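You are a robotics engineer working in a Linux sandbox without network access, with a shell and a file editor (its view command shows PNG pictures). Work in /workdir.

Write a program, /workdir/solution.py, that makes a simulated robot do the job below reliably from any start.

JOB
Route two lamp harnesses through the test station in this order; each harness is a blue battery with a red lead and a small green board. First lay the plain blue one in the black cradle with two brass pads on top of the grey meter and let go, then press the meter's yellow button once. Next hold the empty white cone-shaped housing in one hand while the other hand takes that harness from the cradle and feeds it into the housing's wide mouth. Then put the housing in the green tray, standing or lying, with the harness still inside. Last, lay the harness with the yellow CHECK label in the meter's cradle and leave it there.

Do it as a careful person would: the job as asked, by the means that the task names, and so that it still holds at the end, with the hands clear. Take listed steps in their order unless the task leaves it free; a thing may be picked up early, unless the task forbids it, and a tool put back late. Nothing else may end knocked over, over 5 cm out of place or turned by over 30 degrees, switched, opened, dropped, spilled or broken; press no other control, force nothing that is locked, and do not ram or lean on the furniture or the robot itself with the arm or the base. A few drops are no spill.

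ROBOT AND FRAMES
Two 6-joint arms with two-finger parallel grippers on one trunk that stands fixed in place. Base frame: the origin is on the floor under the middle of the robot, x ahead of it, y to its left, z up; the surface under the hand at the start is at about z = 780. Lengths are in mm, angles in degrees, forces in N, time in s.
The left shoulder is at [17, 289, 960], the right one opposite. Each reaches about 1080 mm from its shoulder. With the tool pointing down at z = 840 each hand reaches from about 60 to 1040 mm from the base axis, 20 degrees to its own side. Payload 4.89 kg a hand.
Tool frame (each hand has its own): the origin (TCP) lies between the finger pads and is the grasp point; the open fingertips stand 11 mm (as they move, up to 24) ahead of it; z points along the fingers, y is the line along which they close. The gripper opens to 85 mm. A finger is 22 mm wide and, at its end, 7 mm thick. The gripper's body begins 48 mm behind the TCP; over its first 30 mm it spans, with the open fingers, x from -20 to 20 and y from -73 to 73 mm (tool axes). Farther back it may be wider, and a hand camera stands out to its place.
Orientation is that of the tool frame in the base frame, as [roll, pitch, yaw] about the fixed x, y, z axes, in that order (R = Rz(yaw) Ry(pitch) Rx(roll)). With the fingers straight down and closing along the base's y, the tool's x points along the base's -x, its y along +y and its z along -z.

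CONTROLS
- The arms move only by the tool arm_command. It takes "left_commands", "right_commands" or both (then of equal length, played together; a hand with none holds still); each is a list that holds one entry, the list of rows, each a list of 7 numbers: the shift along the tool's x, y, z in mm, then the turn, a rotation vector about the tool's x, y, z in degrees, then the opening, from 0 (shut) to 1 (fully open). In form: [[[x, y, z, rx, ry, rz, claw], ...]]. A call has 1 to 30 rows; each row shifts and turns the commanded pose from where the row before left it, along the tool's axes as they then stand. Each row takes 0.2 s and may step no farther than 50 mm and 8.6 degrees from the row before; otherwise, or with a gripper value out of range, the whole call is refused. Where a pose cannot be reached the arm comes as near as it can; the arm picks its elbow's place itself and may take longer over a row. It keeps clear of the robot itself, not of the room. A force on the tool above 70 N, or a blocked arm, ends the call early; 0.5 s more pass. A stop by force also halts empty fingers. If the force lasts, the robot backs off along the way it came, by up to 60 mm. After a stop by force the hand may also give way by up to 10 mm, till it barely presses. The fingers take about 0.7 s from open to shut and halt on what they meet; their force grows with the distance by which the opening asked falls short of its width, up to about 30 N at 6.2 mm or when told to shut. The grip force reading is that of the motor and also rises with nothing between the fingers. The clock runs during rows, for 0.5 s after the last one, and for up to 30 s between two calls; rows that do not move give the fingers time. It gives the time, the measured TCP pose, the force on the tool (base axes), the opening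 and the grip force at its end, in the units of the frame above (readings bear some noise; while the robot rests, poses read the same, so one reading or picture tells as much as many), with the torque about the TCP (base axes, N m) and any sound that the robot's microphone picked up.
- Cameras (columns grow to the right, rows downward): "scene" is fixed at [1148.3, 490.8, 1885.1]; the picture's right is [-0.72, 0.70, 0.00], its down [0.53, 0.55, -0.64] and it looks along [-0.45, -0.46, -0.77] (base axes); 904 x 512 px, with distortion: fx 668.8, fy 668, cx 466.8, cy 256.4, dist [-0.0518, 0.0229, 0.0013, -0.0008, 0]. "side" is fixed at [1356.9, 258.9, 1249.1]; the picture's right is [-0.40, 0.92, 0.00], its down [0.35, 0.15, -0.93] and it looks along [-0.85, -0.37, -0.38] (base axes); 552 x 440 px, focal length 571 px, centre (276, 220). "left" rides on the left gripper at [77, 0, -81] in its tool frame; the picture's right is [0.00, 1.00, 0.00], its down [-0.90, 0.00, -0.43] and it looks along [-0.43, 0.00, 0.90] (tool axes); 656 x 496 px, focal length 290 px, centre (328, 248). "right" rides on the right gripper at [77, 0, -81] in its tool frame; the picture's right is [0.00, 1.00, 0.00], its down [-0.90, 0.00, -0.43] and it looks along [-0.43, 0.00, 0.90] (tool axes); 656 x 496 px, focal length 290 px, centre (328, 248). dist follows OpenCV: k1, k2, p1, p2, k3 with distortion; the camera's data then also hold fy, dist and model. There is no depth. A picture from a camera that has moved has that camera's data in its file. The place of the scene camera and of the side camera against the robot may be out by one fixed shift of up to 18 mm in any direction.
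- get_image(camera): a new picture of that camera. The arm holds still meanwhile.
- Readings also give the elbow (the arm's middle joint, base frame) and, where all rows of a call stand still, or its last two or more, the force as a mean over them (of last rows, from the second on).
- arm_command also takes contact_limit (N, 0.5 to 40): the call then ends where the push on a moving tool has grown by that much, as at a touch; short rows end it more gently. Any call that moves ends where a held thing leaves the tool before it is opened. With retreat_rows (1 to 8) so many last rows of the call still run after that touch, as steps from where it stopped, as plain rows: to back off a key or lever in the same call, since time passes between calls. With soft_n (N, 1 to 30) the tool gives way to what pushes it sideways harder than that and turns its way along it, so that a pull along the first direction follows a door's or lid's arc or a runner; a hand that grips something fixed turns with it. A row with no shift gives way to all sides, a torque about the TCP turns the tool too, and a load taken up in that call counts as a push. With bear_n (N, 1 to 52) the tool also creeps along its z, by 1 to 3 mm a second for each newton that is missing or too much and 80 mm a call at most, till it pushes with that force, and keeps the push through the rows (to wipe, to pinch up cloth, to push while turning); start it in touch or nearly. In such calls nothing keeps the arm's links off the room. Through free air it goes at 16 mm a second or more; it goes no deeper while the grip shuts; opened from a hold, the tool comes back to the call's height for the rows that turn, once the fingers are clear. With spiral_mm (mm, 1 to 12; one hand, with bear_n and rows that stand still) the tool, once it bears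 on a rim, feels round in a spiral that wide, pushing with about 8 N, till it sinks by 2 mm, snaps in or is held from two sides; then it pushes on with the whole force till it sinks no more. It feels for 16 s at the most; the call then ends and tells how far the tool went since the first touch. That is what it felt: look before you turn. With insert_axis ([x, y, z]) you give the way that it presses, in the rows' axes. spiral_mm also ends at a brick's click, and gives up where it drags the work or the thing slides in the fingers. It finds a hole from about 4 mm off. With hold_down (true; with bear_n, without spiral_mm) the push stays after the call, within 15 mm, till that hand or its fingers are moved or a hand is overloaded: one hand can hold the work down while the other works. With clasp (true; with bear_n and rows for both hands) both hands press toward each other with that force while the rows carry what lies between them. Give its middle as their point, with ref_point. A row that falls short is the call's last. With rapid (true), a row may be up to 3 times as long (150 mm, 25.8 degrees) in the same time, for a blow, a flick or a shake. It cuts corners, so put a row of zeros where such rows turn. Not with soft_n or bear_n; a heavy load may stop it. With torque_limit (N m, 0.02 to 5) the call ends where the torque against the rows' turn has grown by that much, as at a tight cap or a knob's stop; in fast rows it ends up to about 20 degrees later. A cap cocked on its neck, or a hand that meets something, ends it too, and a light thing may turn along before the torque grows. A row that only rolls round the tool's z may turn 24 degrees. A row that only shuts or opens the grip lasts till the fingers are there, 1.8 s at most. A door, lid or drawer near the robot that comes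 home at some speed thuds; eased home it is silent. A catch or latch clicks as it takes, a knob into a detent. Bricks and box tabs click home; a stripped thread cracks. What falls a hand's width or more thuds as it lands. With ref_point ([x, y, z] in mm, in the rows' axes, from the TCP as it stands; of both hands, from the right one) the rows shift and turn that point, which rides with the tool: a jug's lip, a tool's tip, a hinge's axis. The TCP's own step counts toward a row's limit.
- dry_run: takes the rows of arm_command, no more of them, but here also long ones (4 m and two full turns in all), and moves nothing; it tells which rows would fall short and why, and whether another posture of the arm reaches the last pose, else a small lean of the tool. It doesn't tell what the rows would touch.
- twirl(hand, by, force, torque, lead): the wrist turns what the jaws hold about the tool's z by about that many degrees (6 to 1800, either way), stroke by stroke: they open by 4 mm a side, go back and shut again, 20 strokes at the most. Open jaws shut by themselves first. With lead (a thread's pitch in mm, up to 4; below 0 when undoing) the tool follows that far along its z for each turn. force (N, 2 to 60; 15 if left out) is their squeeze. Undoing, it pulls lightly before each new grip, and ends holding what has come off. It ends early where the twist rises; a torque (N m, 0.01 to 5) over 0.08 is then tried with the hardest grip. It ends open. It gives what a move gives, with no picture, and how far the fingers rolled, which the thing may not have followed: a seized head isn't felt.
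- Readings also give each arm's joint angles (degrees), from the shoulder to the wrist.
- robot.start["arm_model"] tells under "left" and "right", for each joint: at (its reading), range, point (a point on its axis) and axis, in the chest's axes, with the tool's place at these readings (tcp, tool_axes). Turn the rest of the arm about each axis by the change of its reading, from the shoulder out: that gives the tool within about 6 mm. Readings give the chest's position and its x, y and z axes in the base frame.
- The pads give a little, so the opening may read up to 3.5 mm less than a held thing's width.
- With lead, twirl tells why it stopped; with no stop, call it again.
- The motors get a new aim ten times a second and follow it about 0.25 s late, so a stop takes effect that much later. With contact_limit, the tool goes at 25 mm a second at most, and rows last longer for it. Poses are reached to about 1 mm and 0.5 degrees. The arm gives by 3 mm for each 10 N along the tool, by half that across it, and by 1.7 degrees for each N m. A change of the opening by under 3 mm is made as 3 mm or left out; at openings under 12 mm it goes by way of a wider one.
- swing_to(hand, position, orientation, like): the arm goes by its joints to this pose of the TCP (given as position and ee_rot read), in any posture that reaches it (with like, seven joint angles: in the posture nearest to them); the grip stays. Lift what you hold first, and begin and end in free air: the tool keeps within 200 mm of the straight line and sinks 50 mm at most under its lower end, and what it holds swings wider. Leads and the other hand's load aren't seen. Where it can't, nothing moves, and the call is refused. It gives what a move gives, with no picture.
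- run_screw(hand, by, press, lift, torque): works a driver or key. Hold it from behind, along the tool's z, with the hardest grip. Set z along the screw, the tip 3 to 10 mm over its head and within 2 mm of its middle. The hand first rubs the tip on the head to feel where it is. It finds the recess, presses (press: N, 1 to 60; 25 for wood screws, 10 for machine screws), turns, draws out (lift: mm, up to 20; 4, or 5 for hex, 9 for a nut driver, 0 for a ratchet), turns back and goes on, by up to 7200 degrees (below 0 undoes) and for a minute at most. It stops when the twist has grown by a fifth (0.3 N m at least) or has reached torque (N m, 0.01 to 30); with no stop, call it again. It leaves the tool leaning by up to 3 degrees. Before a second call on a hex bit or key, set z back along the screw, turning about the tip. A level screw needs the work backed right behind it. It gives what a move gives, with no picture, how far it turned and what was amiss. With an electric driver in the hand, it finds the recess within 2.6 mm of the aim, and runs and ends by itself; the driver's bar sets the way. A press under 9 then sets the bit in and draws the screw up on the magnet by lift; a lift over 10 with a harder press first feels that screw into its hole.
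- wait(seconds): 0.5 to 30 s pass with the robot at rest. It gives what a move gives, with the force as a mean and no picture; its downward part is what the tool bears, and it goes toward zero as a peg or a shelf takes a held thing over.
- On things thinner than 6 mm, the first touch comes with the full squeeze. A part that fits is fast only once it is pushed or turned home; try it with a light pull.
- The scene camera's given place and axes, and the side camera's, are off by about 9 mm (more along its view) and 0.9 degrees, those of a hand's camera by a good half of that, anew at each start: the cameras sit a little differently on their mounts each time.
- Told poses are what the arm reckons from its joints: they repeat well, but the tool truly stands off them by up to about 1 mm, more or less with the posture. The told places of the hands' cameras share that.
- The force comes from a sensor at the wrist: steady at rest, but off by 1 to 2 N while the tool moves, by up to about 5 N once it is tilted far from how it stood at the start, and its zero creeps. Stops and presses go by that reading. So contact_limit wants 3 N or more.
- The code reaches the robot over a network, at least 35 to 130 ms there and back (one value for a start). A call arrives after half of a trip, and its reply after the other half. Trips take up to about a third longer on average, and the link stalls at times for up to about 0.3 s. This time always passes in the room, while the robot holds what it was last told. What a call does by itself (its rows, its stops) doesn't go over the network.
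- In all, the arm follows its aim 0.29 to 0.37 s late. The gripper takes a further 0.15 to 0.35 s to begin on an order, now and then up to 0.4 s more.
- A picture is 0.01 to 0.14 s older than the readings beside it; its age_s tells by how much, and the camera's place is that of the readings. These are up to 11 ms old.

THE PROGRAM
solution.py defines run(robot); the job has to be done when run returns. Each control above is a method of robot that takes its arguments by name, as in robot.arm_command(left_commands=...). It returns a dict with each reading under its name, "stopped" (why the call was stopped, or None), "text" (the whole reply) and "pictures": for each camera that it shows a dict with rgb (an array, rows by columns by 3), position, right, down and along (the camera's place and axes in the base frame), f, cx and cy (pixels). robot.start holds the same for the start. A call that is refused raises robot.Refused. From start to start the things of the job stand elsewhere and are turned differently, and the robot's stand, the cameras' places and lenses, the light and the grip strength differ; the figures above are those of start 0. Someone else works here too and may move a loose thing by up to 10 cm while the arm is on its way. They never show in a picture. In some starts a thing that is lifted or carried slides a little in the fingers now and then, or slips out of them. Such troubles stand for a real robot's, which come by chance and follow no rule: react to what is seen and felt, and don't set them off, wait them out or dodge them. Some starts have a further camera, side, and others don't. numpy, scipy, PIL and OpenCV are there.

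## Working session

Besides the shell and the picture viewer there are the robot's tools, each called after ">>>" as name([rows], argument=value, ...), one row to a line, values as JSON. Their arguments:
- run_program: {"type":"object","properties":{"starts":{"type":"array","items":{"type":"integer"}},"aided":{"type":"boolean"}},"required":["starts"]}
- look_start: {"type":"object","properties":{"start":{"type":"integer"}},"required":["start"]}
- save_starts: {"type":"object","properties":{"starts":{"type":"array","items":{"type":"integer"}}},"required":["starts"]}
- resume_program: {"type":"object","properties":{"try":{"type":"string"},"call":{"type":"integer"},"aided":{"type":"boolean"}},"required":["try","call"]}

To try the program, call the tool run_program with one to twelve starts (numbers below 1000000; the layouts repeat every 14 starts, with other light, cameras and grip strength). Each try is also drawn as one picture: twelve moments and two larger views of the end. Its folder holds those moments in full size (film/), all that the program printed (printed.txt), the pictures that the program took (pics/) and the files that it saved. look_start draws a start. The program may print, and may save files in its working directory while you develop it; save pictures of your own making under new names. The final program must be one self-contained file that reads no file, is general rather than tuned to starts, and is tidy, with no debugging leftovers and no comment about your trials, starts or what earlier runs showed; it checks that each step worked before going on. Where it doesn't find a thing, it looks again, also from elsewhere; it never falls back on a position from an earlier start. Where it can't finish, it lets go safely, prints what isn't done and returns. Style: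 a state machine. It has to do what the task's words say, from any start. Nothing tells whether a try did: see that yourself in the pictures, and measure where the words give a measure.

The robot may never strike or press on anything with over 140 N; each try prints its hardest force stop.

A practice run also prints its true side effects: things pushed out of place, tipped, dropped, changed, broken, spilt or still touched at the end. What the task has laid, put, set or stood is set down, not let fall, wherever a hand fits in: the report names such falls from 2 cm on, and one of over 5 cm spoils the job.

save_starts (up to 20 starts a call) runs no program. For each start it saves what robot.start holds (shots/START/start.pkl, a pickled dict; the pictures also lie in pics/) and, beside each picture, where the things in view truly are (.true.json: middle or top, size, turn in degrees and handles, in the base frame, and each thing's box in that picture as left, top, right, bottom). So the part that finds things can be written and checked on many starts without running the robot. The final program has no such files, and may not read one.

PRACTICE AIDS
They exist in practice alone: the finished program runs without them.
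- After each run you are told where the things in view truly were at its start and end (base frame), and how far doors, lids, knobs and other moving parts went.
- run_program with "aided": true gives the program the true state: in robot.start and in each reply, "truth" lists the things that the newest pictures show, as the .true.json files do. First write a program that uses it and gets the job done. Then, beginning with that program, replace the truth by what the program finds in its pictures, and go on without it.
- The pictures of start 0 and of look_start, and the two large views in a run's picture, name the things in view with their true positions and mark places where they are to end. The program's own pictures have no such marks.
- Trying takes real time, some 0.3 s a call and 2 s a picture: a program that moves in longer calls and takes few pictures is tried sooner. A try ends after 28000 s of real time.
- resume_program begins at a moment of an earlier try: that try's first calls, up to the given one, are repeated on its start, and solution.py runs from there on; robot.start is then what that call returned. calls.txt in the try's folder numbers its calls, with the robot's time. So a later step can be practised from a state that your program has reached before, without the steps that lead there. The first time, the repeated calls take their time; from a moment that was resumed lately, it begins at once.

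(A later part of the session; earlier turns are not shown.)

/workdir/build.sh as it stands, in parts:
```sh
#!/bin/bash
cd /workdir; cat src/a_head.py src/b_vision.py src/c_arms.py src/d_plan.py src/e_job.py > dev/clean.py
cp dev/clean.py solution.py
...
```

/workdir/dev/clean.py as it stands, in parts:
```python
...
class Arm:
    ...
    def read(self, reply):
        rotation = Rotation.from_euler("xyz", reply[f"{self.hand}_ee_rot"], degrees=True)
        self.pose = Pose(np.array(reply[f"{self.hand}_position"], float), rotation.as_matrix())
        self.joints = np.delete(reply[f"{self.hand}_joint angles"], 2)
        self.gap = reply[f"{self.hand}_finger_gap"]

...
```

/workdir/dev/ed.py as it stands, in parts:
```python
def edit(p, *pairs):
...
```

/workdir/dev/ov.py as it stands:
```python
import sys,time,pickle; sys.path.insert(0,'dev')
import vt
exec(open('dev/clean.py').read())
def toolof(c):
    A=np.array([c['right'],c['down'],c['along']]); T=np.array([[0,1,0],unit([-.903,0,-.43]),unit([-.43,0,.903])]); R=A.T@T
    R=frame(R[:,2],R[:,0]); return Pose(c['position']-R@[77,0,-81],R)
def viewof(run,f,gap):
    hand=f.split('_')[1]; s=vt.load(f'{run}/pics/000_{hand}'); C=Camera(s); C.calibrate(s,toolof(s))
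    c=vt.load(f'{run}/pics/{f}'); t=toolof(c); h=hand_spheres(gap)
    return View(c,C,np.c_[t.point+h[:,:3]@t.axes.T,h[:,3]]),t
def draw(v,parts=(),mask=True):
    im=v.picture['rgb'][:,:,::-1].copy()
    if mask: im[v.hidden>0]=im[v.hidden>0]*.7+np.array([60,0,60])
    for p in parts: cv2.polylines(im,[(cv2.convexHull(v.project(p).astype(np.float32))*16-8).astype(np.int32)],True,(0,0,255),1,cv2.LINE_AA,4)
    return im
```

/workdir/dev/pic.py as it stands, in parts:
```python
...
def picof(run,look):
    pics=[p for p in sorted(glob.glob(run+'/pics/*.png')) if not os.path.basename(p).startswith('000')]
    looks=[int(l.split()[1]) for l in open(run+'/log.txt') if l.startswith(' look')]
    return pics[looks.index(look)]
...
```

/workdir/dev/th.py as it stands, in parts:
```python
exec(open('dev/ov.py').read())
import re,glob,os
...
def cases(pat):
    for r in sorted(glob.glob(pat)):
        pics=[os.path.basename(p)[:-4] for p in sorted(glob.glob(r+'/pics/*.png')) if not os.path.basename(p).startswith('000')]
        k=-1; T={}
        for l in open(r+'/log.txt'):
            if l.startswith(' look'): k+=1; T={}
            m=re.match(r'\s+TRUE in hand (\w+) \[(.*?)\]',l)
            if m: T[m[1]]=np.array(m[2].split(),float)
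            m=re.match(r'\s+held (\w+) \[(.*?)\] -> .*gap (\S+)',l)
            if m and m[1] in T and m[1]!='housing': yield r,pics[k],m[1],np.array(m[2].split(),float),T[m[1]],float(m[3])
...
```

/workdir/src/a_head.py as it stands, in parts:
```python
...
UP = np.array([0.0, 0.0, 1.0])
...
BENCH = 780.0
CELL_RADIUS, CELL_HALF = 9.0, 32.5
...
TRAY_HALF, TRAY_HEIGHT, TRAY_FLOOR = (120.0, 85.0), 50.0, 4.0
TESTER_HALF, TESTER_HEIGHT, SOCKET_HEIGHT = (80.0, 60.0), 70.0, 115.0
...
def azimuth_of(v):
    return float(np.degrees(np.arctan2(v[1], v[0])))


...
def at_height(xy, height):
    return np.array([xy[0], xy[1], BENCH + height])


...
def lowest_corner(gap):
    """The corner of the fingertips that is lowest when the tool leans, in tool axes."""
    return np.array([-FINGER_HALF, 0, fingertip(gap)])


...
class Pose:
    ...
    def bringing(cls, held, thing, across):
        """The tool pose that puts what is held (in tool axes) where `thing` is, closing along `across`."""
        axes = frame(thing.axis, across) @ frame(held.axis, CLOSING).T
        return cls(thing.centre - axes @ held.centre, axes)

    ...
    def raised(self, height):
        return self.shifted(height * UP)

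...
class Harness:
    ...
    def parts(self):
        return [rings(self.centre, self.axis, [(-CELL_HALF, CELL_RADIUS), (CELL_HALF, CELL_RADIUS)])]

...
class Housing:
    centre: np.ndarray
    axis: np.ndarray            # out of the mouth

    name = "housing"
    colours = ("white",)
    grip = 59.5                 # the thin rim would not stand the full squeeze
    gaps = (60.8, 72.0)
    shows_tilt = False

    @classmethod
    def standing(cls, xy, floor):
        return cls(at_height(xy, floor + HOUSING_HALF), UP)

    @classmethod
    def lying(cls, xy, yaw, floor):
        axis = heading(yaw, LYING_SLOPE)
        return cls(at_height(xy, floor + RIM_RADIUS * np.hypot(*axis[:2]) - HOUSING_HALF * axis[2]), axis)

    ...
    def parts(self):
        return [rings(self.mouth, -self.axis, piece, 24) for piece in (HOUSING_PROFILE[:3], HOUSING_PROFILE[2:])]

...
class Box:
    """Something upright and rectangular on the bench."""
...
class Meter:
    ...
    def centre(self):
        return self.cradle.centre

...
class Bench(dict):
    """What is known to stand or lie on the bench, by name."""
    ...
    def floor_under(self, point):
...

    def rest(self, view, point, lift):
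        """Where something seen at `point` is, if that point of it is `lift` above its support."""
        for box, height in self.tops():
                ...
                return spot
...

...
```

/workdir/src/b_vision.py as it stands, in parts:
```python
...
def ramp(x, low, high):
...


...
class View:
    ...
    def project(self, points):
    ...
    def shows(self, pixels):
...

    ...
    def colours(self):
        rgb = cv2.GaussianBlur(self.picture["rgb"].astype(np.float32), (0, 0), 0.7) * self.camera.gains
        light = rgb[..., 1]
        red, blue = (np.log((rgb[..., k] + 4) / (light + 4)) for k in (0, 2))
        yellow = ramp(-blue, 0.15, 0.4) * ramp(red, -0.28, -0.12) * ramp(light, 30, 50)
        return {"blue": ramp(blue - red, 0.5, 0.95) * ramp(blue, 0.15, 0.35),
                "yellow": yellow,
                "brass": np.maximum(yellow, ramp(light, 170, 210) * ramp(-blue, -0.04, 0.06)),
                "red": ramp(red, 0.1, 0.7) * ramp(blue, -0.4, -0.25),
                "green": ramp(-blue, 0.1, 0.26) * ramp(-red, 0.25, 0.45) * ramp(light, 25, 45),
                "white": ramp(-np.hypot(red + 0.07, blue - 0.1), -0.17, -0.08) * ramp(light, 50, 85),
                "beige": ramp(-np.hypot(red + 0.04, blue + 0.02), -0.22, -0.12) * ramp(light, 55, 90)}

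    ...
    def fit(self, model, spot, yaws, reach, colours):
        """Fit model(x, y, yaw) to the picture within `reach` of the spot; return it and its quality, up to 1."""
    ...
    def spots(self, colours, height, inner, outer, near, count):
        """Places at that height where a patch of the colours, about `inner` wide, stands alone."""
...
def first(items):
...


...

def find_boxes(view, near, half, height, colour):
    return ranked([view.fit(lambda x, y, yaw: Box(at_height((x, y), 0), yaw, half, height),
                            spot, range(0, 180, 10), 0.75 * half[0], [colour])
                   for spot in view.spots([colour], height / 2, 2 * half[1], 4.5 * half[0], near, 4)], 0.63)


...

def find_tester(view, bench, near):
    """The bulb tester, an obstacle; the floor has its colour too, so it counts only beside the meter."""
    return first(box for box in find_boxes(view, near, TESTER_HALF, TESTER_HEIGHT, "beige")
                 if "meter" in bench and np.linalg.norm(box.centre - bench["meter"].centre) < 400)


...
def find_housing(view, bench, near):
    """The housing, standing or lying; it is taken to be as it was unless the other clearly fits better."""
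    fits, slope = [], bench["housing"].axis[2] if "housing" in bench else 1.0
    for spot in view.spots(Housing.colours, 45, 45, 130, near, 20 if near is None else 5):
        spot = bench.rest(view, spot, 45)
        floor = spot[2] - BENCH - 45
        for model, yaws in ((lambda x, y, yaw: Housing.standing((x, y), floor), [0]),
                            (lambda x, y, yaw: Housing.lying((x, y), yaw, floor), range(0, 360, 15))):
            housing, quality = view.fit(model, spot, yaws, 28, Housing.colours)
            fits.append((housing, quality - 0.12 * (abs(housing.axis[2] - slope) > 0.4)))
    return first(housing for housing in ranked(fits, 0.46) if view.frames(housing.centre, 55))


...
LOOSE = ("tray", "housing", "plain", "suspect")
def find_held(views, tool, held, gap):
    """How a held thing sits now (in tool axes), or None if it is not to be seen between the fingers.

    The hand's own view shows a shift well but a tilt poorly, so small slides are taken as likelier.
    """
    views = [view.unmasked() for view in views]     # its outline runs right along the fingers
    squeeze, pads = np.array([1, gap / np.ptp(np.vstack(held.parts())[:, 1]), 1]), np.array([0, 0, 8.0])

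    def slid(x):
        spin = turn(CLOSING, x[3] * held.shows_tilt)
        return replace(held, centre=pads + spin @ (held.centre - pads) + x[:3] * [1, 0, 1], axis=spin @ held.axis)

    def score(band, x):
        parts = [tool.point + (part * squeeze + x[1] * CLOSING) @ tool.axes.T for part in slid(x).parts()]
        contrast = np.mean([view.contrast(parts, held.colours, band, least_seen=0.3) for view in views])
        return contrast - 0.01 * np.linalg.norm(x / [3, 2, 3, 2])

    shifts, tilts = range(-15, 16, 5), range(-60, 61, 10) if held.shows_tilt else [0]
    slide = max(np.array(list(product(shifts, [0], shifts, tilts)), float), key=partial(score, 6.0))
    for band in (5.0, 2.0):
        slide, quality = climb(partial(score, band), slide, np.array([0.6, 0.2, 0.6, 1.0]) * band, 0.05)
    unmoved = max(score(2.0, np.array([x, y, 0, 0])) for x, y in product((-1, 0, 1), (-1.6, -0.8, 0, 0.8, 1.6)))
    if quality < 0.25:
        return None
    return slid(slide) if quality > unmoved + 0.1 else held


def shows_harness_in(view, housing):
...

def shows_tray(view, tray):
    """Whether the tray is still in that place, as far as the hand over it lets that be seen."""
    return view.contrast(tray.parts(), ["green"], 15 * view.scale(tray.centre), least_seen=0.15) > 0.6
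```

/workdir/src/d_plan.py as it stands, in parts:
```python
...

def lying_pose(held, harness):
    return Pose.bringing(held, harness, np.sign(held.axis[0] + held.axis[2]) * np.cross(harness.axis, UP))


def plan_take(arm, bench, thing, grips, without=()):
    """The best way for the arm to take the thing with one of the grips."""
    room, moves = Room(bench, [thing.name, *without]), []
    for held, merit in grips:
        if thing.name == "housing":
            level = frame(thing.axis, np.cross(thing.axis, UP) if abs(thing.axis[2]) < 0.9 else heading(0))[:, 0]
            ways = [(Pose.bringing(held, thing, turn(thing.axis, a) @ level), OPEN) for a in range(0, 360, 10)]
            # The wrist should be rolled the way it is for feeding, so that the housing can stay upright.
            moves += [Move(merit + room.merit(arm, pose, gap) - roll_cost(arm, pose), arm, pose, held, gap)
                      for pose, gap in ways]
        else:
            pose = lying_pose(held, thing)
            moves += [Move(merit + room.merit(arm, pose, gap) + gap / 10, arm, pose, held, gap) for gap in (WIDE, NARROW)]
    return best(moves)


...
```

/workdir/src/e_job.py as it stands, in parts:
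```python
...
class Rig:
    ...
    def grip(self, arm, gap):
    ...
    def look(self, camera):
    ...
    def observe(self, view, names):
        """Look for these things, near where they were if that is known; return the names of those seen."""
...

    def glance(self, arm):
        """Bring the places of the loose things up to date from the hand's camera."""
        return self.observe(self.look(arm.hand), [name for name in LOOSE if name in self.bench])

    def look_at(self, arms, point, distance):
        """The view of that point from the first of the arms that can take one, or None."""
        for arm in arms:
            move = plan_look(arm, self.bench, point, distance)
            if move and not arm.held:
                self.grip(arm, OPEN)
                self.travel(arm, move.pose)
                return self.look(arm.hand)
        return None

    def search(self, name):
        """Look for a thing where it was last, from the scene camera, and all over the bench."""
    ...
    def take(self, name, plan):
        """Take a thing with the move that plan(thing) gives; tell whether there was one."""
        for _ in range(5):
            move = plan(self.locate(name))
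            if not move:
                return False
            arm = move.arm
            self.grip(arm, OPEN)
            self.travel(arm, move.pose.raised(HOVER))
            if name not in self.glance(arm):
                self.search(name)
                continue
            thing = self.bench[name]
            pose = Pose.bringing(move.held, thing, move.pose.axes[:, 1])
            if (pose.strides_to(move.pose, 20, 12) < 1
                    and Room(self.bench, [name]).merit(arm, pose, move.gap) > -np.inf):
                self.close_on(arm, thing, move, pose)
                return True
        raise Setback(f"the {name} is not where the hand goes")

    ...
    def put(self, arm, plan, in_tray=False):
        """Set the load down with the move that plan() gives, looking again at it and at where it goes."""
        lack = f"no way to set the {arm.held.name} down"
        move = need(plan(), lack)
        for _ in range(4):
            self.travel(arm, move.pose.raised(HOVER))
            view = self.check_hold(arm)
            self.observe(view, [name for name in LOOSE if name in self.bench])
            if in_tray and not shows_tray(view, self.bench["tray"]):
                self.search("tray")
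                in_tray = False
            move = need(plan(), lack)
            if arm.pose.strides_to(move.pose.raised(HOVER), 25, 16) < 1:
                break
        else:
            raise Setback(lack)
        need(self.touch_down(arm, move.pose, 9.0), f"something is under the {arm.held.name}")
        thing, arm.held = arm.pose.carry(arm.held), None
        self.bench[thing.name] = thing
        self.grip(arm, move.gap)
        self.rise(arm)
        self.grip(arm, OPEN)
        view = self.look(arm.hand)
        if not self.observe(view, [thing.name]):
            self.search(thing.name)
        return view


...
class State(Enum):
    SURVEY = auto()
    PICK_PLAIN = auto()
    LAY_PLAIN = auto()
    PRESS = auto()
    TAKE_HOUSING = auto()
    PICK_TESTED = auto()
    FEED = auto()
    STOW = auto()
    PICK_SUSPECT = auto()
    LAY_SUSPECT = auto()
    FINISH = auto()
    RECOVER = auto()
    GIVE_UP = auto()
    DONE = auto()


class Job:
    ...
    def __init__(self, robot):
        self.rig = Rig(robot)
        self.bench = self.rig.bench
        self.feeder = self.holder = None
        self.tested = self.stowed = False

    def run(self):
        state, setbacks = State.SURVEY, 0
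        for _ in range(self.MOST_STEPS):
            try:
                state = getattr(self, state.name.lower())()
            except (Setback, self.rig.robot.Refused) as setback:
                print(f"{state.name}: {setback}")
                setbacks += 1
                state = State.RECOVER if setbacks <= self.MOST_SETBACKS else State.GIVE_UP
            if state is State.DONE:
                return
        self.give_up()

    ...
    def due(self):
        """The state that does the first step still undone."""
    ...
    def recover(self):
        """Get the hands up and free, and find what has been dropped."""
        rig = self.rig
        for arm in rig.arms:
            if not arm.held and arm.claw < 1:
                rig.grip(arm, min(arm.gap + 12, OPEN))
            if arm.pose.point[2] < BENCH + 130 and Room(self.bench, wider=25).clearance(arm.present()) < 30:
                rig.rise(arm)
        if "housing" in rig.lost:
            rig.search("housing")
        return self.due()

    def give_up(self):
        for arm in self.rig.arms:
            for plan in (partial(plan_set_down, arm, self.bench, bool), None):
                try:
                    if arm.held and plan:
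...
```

View /workdir/v/a.png

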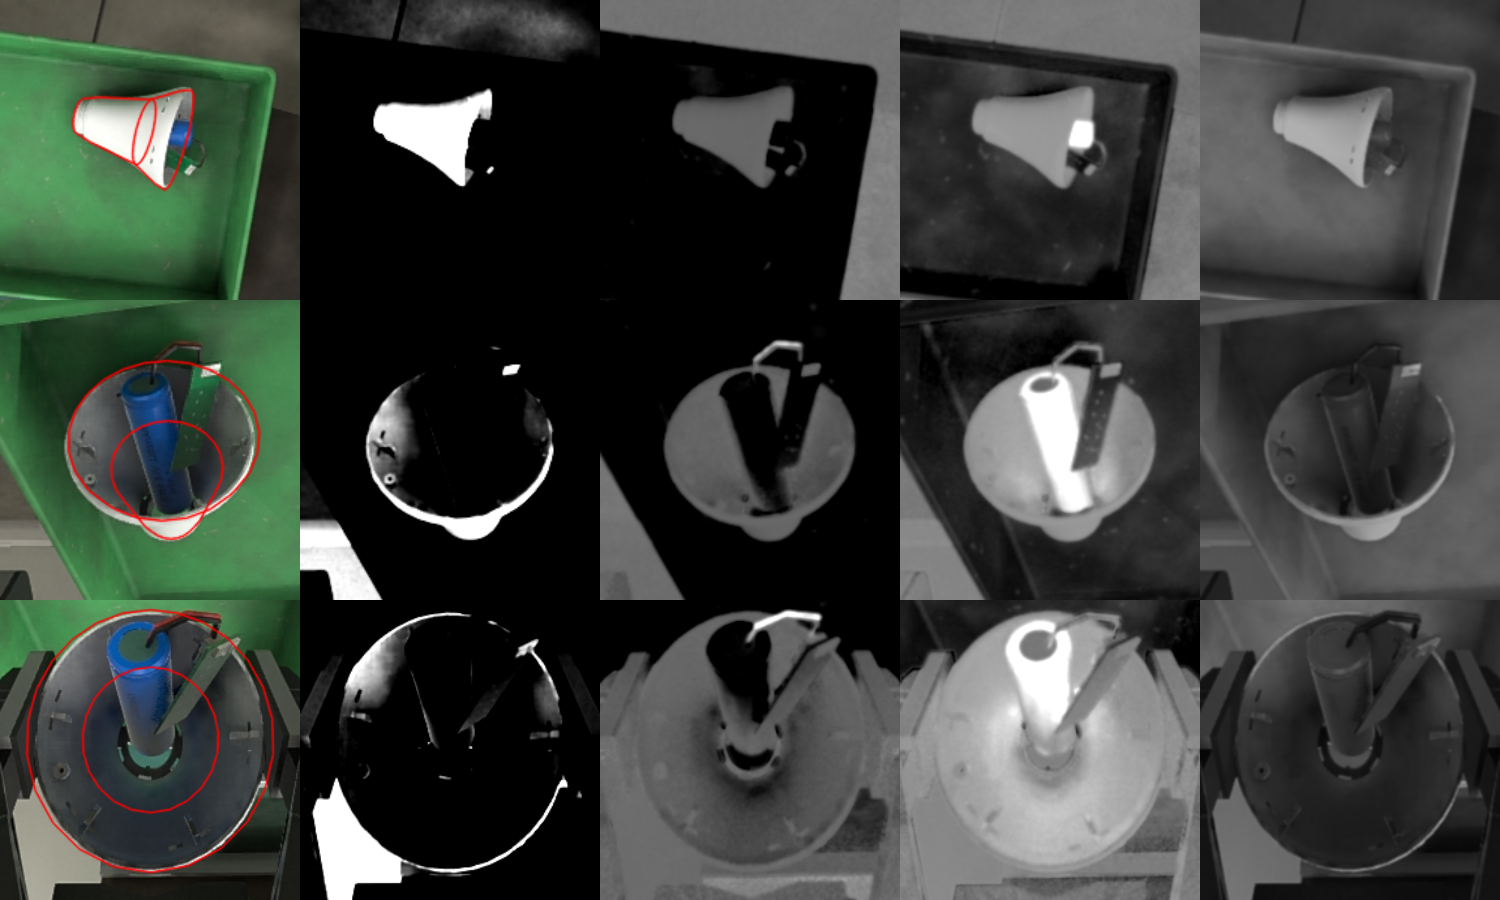

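```bash
cd /workdir; python - <<'E'
import sys; sys.path.insert(0,'dev'); from ed import edit
edit('src/a_head.py',('''    colours = ("white",)
''','''    colours = ("white", "not green")    # its inside is dark when it lies, but shows against the tray
'''))
edit('src/b_vision.py',
('''        return {"blue"''','''        green = ramp(-blue, 0.1, 0.26) * ramp(-red, 0.25, 0.45) * ramp(light, 25, 45)
        return {"blue"'''),
('''                "green": ramp(-blue, 0.1, 0.26) * ramp(-red, 0.25, 0.45) * ramp(light, 25, 45),
''','''                "green": green,
                "not green": 1 - green,
'''),
(('def find_boxes(','def find_tester('),'''def fit_boxes(view, near, half, height, colour):
    return [view.fit(lambda x, y, yaw: Box(at_height((x, y), 0), yaw, half, height),
                     spot, range(0, 180, 10), 0.75 * half[0], [colour])
            for spot in view.spots([colour], height / 2, 2 * half[1], 4.5 * half[0], near, 4)]


def find_tray(view, bench, near):
    """The tray; it takes three corners in view to tell its length from its width."""
    return first(tray for tray in ranked(fit_boxes(view, near, TRAY_HALF, TRAY_HEIGHT, "green"), 0.8)
                 if view.shows(view.project(tray.parts()[0][4:])).sum() >= 3)


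'''),
('''find_boxes(view, near, TESTER_HALF, TESTER_HEIGHT, "beige")''','''ranked(fit_boxes(view, near, TESTER_HALF, TESTER_HEIGHT, "beige"), 0.63)'''),
('''    for spot in view.spots(Housing.colours, 45, 45, 130, near, 20 if near is None else 5):
        spot = bench.rest(view, spot, 45)
        floor = spot[2] - BENCH - 45
''','''    spots = [bench.rest(view, spot, 45) for spot in view.spots(["white"], 45, 45, 130, near, 20 if near is None else 5)]
    for spot in spots if near is None else [near, *spots]:
        floor = bench.floor_under(spot)
'''),
('''    unmoved = max(score(2.0, np.array([x, y, 0, 0])) for x, y in product((-1, 0, 1), (-1.6, -0.8, 0, 0.8, 1.6)))
''','''    unmoved = max(score(2.0, np.array([*error, 0])) for error in product(range(-3, 4), range(-2, 3), range(-3, 4)))
'''),
('least_seen=0.15) > 0.6','least_seen=0.15) > 0.82'))
edit('src/d_plan.py',
(('def lying_pose(','def plan_take('),'''def lying_pose(held, harness):
    """The tool pose that has the held harness lying there, or as low as the fingertips allow."""
    pose = Pose.bringing(held, harness, np.sign(held.axis[0] + held.axis[2]) * np.cross(harness.axis, UP))
    lowest = min(pose.point[2] + pose.axes[2] @ (lowest_corner(2 * CELL_RADIUS) * [s, 1, 1]) for s in (1, -1))
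    return pose.raised(max(harness.centre[2] - CELL_RADIUS + 1 - lowest, 0))


'''))
edit('src/e_job.py',
('''        self.tested = self.stowed = False
''','''        self.tested = self.stowed = False
        self.setbacks = []      # the states in which something went wrong
'''),
('''        state, setbacks = State.SURVEY, 0
''','''        state = State.SURVEY
'''),
('''                setbacks += 1
                state = State.RECOVER if setbacks <= self.MOST_SETBACKS''','''                self.setbacks.append(state)
                state = State.RECOVER if len(self.setbacks) <= self.MOST_SETBACKS'''),
('''            rig.search("housing")
        return self.due()
''','''            rig.search("housing")
        if self.setbacks[-2:] in ([state] * 2 for state in (State.LAY_PLAIN, State.FEED, State.LAY_SUSPECT)):
            for arm in rig.arms:
                if isinstance(arm.held, Harness):
                    rig.put(arm, partial(plan_set_down, arm, self.bench, bool))
        return self.due()
'''),
('''"""Get the hands up and free, and find what has been dropped."""''','''"""Get the hands up and free; a harness that twice would not go is set aside for a new grip."""'''),
('''            self.observe(view, [name for name in LOOSE if name in self.bench])
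            if in_tray and not shows_tray(view, self.bench["tray"]):
                self.search("tray")
                in_tray = False
''','''            self.update(view)
            if in_tray and not shows_tray(view, self.bench["tray"]):
                self.search("tray")
                in_tray = False
'''),
(('    def glance(','    def look_at('),'''    def update(self, view):
        """Bring the places of the loose things up to date; return the names of those seen."""
        return self.observe(view, [name for name in LOOSE if name in self.bench])

'''),
('if name not in self.glance(arm):','if name not in self.update(self.look(arm.hand)):'))
E
./build.sh hook
cat > dev/tall.py <<'E'
# all finders on all recorded hand pictures at the stow, against the logged end truth
exec(open('dev/ov.py').read())
import glob,re,pic
for run in sorted(glob.glob(sys.argv[1])):
    L=open(run+'/log.txt').read(); S=L[L.index('\nSTOW'):L.index('\nPICK_SUS')].splitlines()
    k=max(i for i,l in enumerate(S) if "contact_limit': 3.0" in l)
    last=[l for l in S if l.startswith('    housing') and '--' not in l][-1]
    c=np.array(re.search(r'\[(.*?)\]',last)[1].split(),float); az=float(re.search(r'az(\S+)',last)[1])
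    tr=re.findall(r'tray (?:1.00|0.9\d) \[(.*?)\] (-?\d+)',L)[-1]; tray=Box(at_height(np.array(tr[0].split(),float),0),float(tr[1]),TRAY_HALF,50)
    out=[]
    for l in S[k:]:
        if l.startswith(' look') and 'scene' not in l:
            f=pic.picof(run,int(l.split()[1])); v,t=viewof(run,f.split('/')[-1][:-4],85)
            b=Bench(tray=tray,housing=Housing.lying(c,az,4)); Q=[]; r0=ranked
            def ranked(f,l): Q.append(max(q for _,q in f)); return r0(f,l)
            h=find_housing(v,b,c); ranked=r0
            out.append(f'{Q[0]:.2f} '+('--' if h is None else f'{h.centre-c} az{azimuth_of(h.axis)-az:.0f} el{h.axis[2]:.1f} blue {shows_harness_in(v,h)}'))
    print(run[-8:],out)
E
python dev/tall.py 'runs/014_*'; python dev/th.py 'runs/013_*' | sed 's/turn//' | tr -s ' ' | tr '\n' ';'
```

```text
1583 solution.py
start104 ['0.76 [ 16.2 -13.2   0. ] az-0 el0.3 blue True', '0.75 [ 13.4 -11.3   0. ] az358 el0.3 blue True']
start109 ['1.00 [ 1.6 -1.7  0. ] az2 el0.3 blue True', '0.92 [ 0.8 -0.5  0. ] az2 el0.3 blue True']
start200 ['0.91 [ 3.1 -0.9  0. ] az1 el0.3 blue True', '0.84 [ 1.3 -2.8  0. ] az-4 el0.3 blue True']
start201 ['0.95 [ 0.3 -0.6  0. ] az1 el0.3 blue True']
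start202 ['0.96 [2.7 0.2 0. ] az0 el0.3 blue True', '0.84 [ 2.6 -3.3  0. ] az-1 el0.3 blue True']
start203 ['0.99 [2.4 1.6 0. ] az0 el0.3 blue True']
start204 ['0.91 [ 2.6 -0.2  0. ] az-1 el0.3 blue True']
start205 ['0.99 [1.8 1.8 0. ] az3 el0.3 blue True', '0.91 [-0.1  0.2  0. ] az-1 el0.3 blue True']
same [0. 0. 4.8] tip [1.3 2.8 3.8];+8mm [ 2.7 9.1 14. ] tip [ 2.7 8.4 11.8];-8mm [ 2.3 7.8 21.7] tip [ 2.3 6.8 12.6];+12 [10. 12.1 15.1] tip [ 6. 12.5 13.6];-12 [11.9 15.2 19. ] tip [ 4.8 8.1 18. ];+25 [18.5 24.2 29. ] tip [10.2 18.8 23.9];-25 [19.5 24.2 26.3] tip [ 5.8 10.3 20.4];
```

```bash
cd /workdir; ls; ls src dev runs | head -150; wc -l src/*.py
```

```text
__pycache__
build.sh
crop.py
dev
pics
runs
sheet.py
shots
show_truth.py
solution.py
src
start0
v
dev:
cal.py
clean.py
cm.py
cs.py
e1.py
e2.py
e3.py
e4.py
ed.py
fh.py
hook.py
inhand.py
kin.py
mock.py
ov.py
pic.py
sq.py
t.py
tall.py
th.py
th2.py
tile.py
tv.py
vt.py
xlib.py

runs:
002_start0
003_start0
004_start0
005_start2
006_start2
009_start2
010_start1
010_start2
010_start8
011_start2
011_start8
012_start3
012_start5
012_start6
012_start8
013_start100
013_start101
013_start102
013_start103
013_start104
013_start105
013_start106
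013_start107
013_start108
013_start109
013_start110
013_start111
014_start104
014_start109
014_start200
014_start201
014_start202
014_start203
014_start204
014_start205

src:
a_head.py
b_vision.py
c_arms.py
d_plan.py
e_job.py
  306 src/a_head.py
  340 src/b_vision.py
  132 src/c_arms.py
  240 src/d_plan.py
  494 src/e_job.py
 1512 total
```

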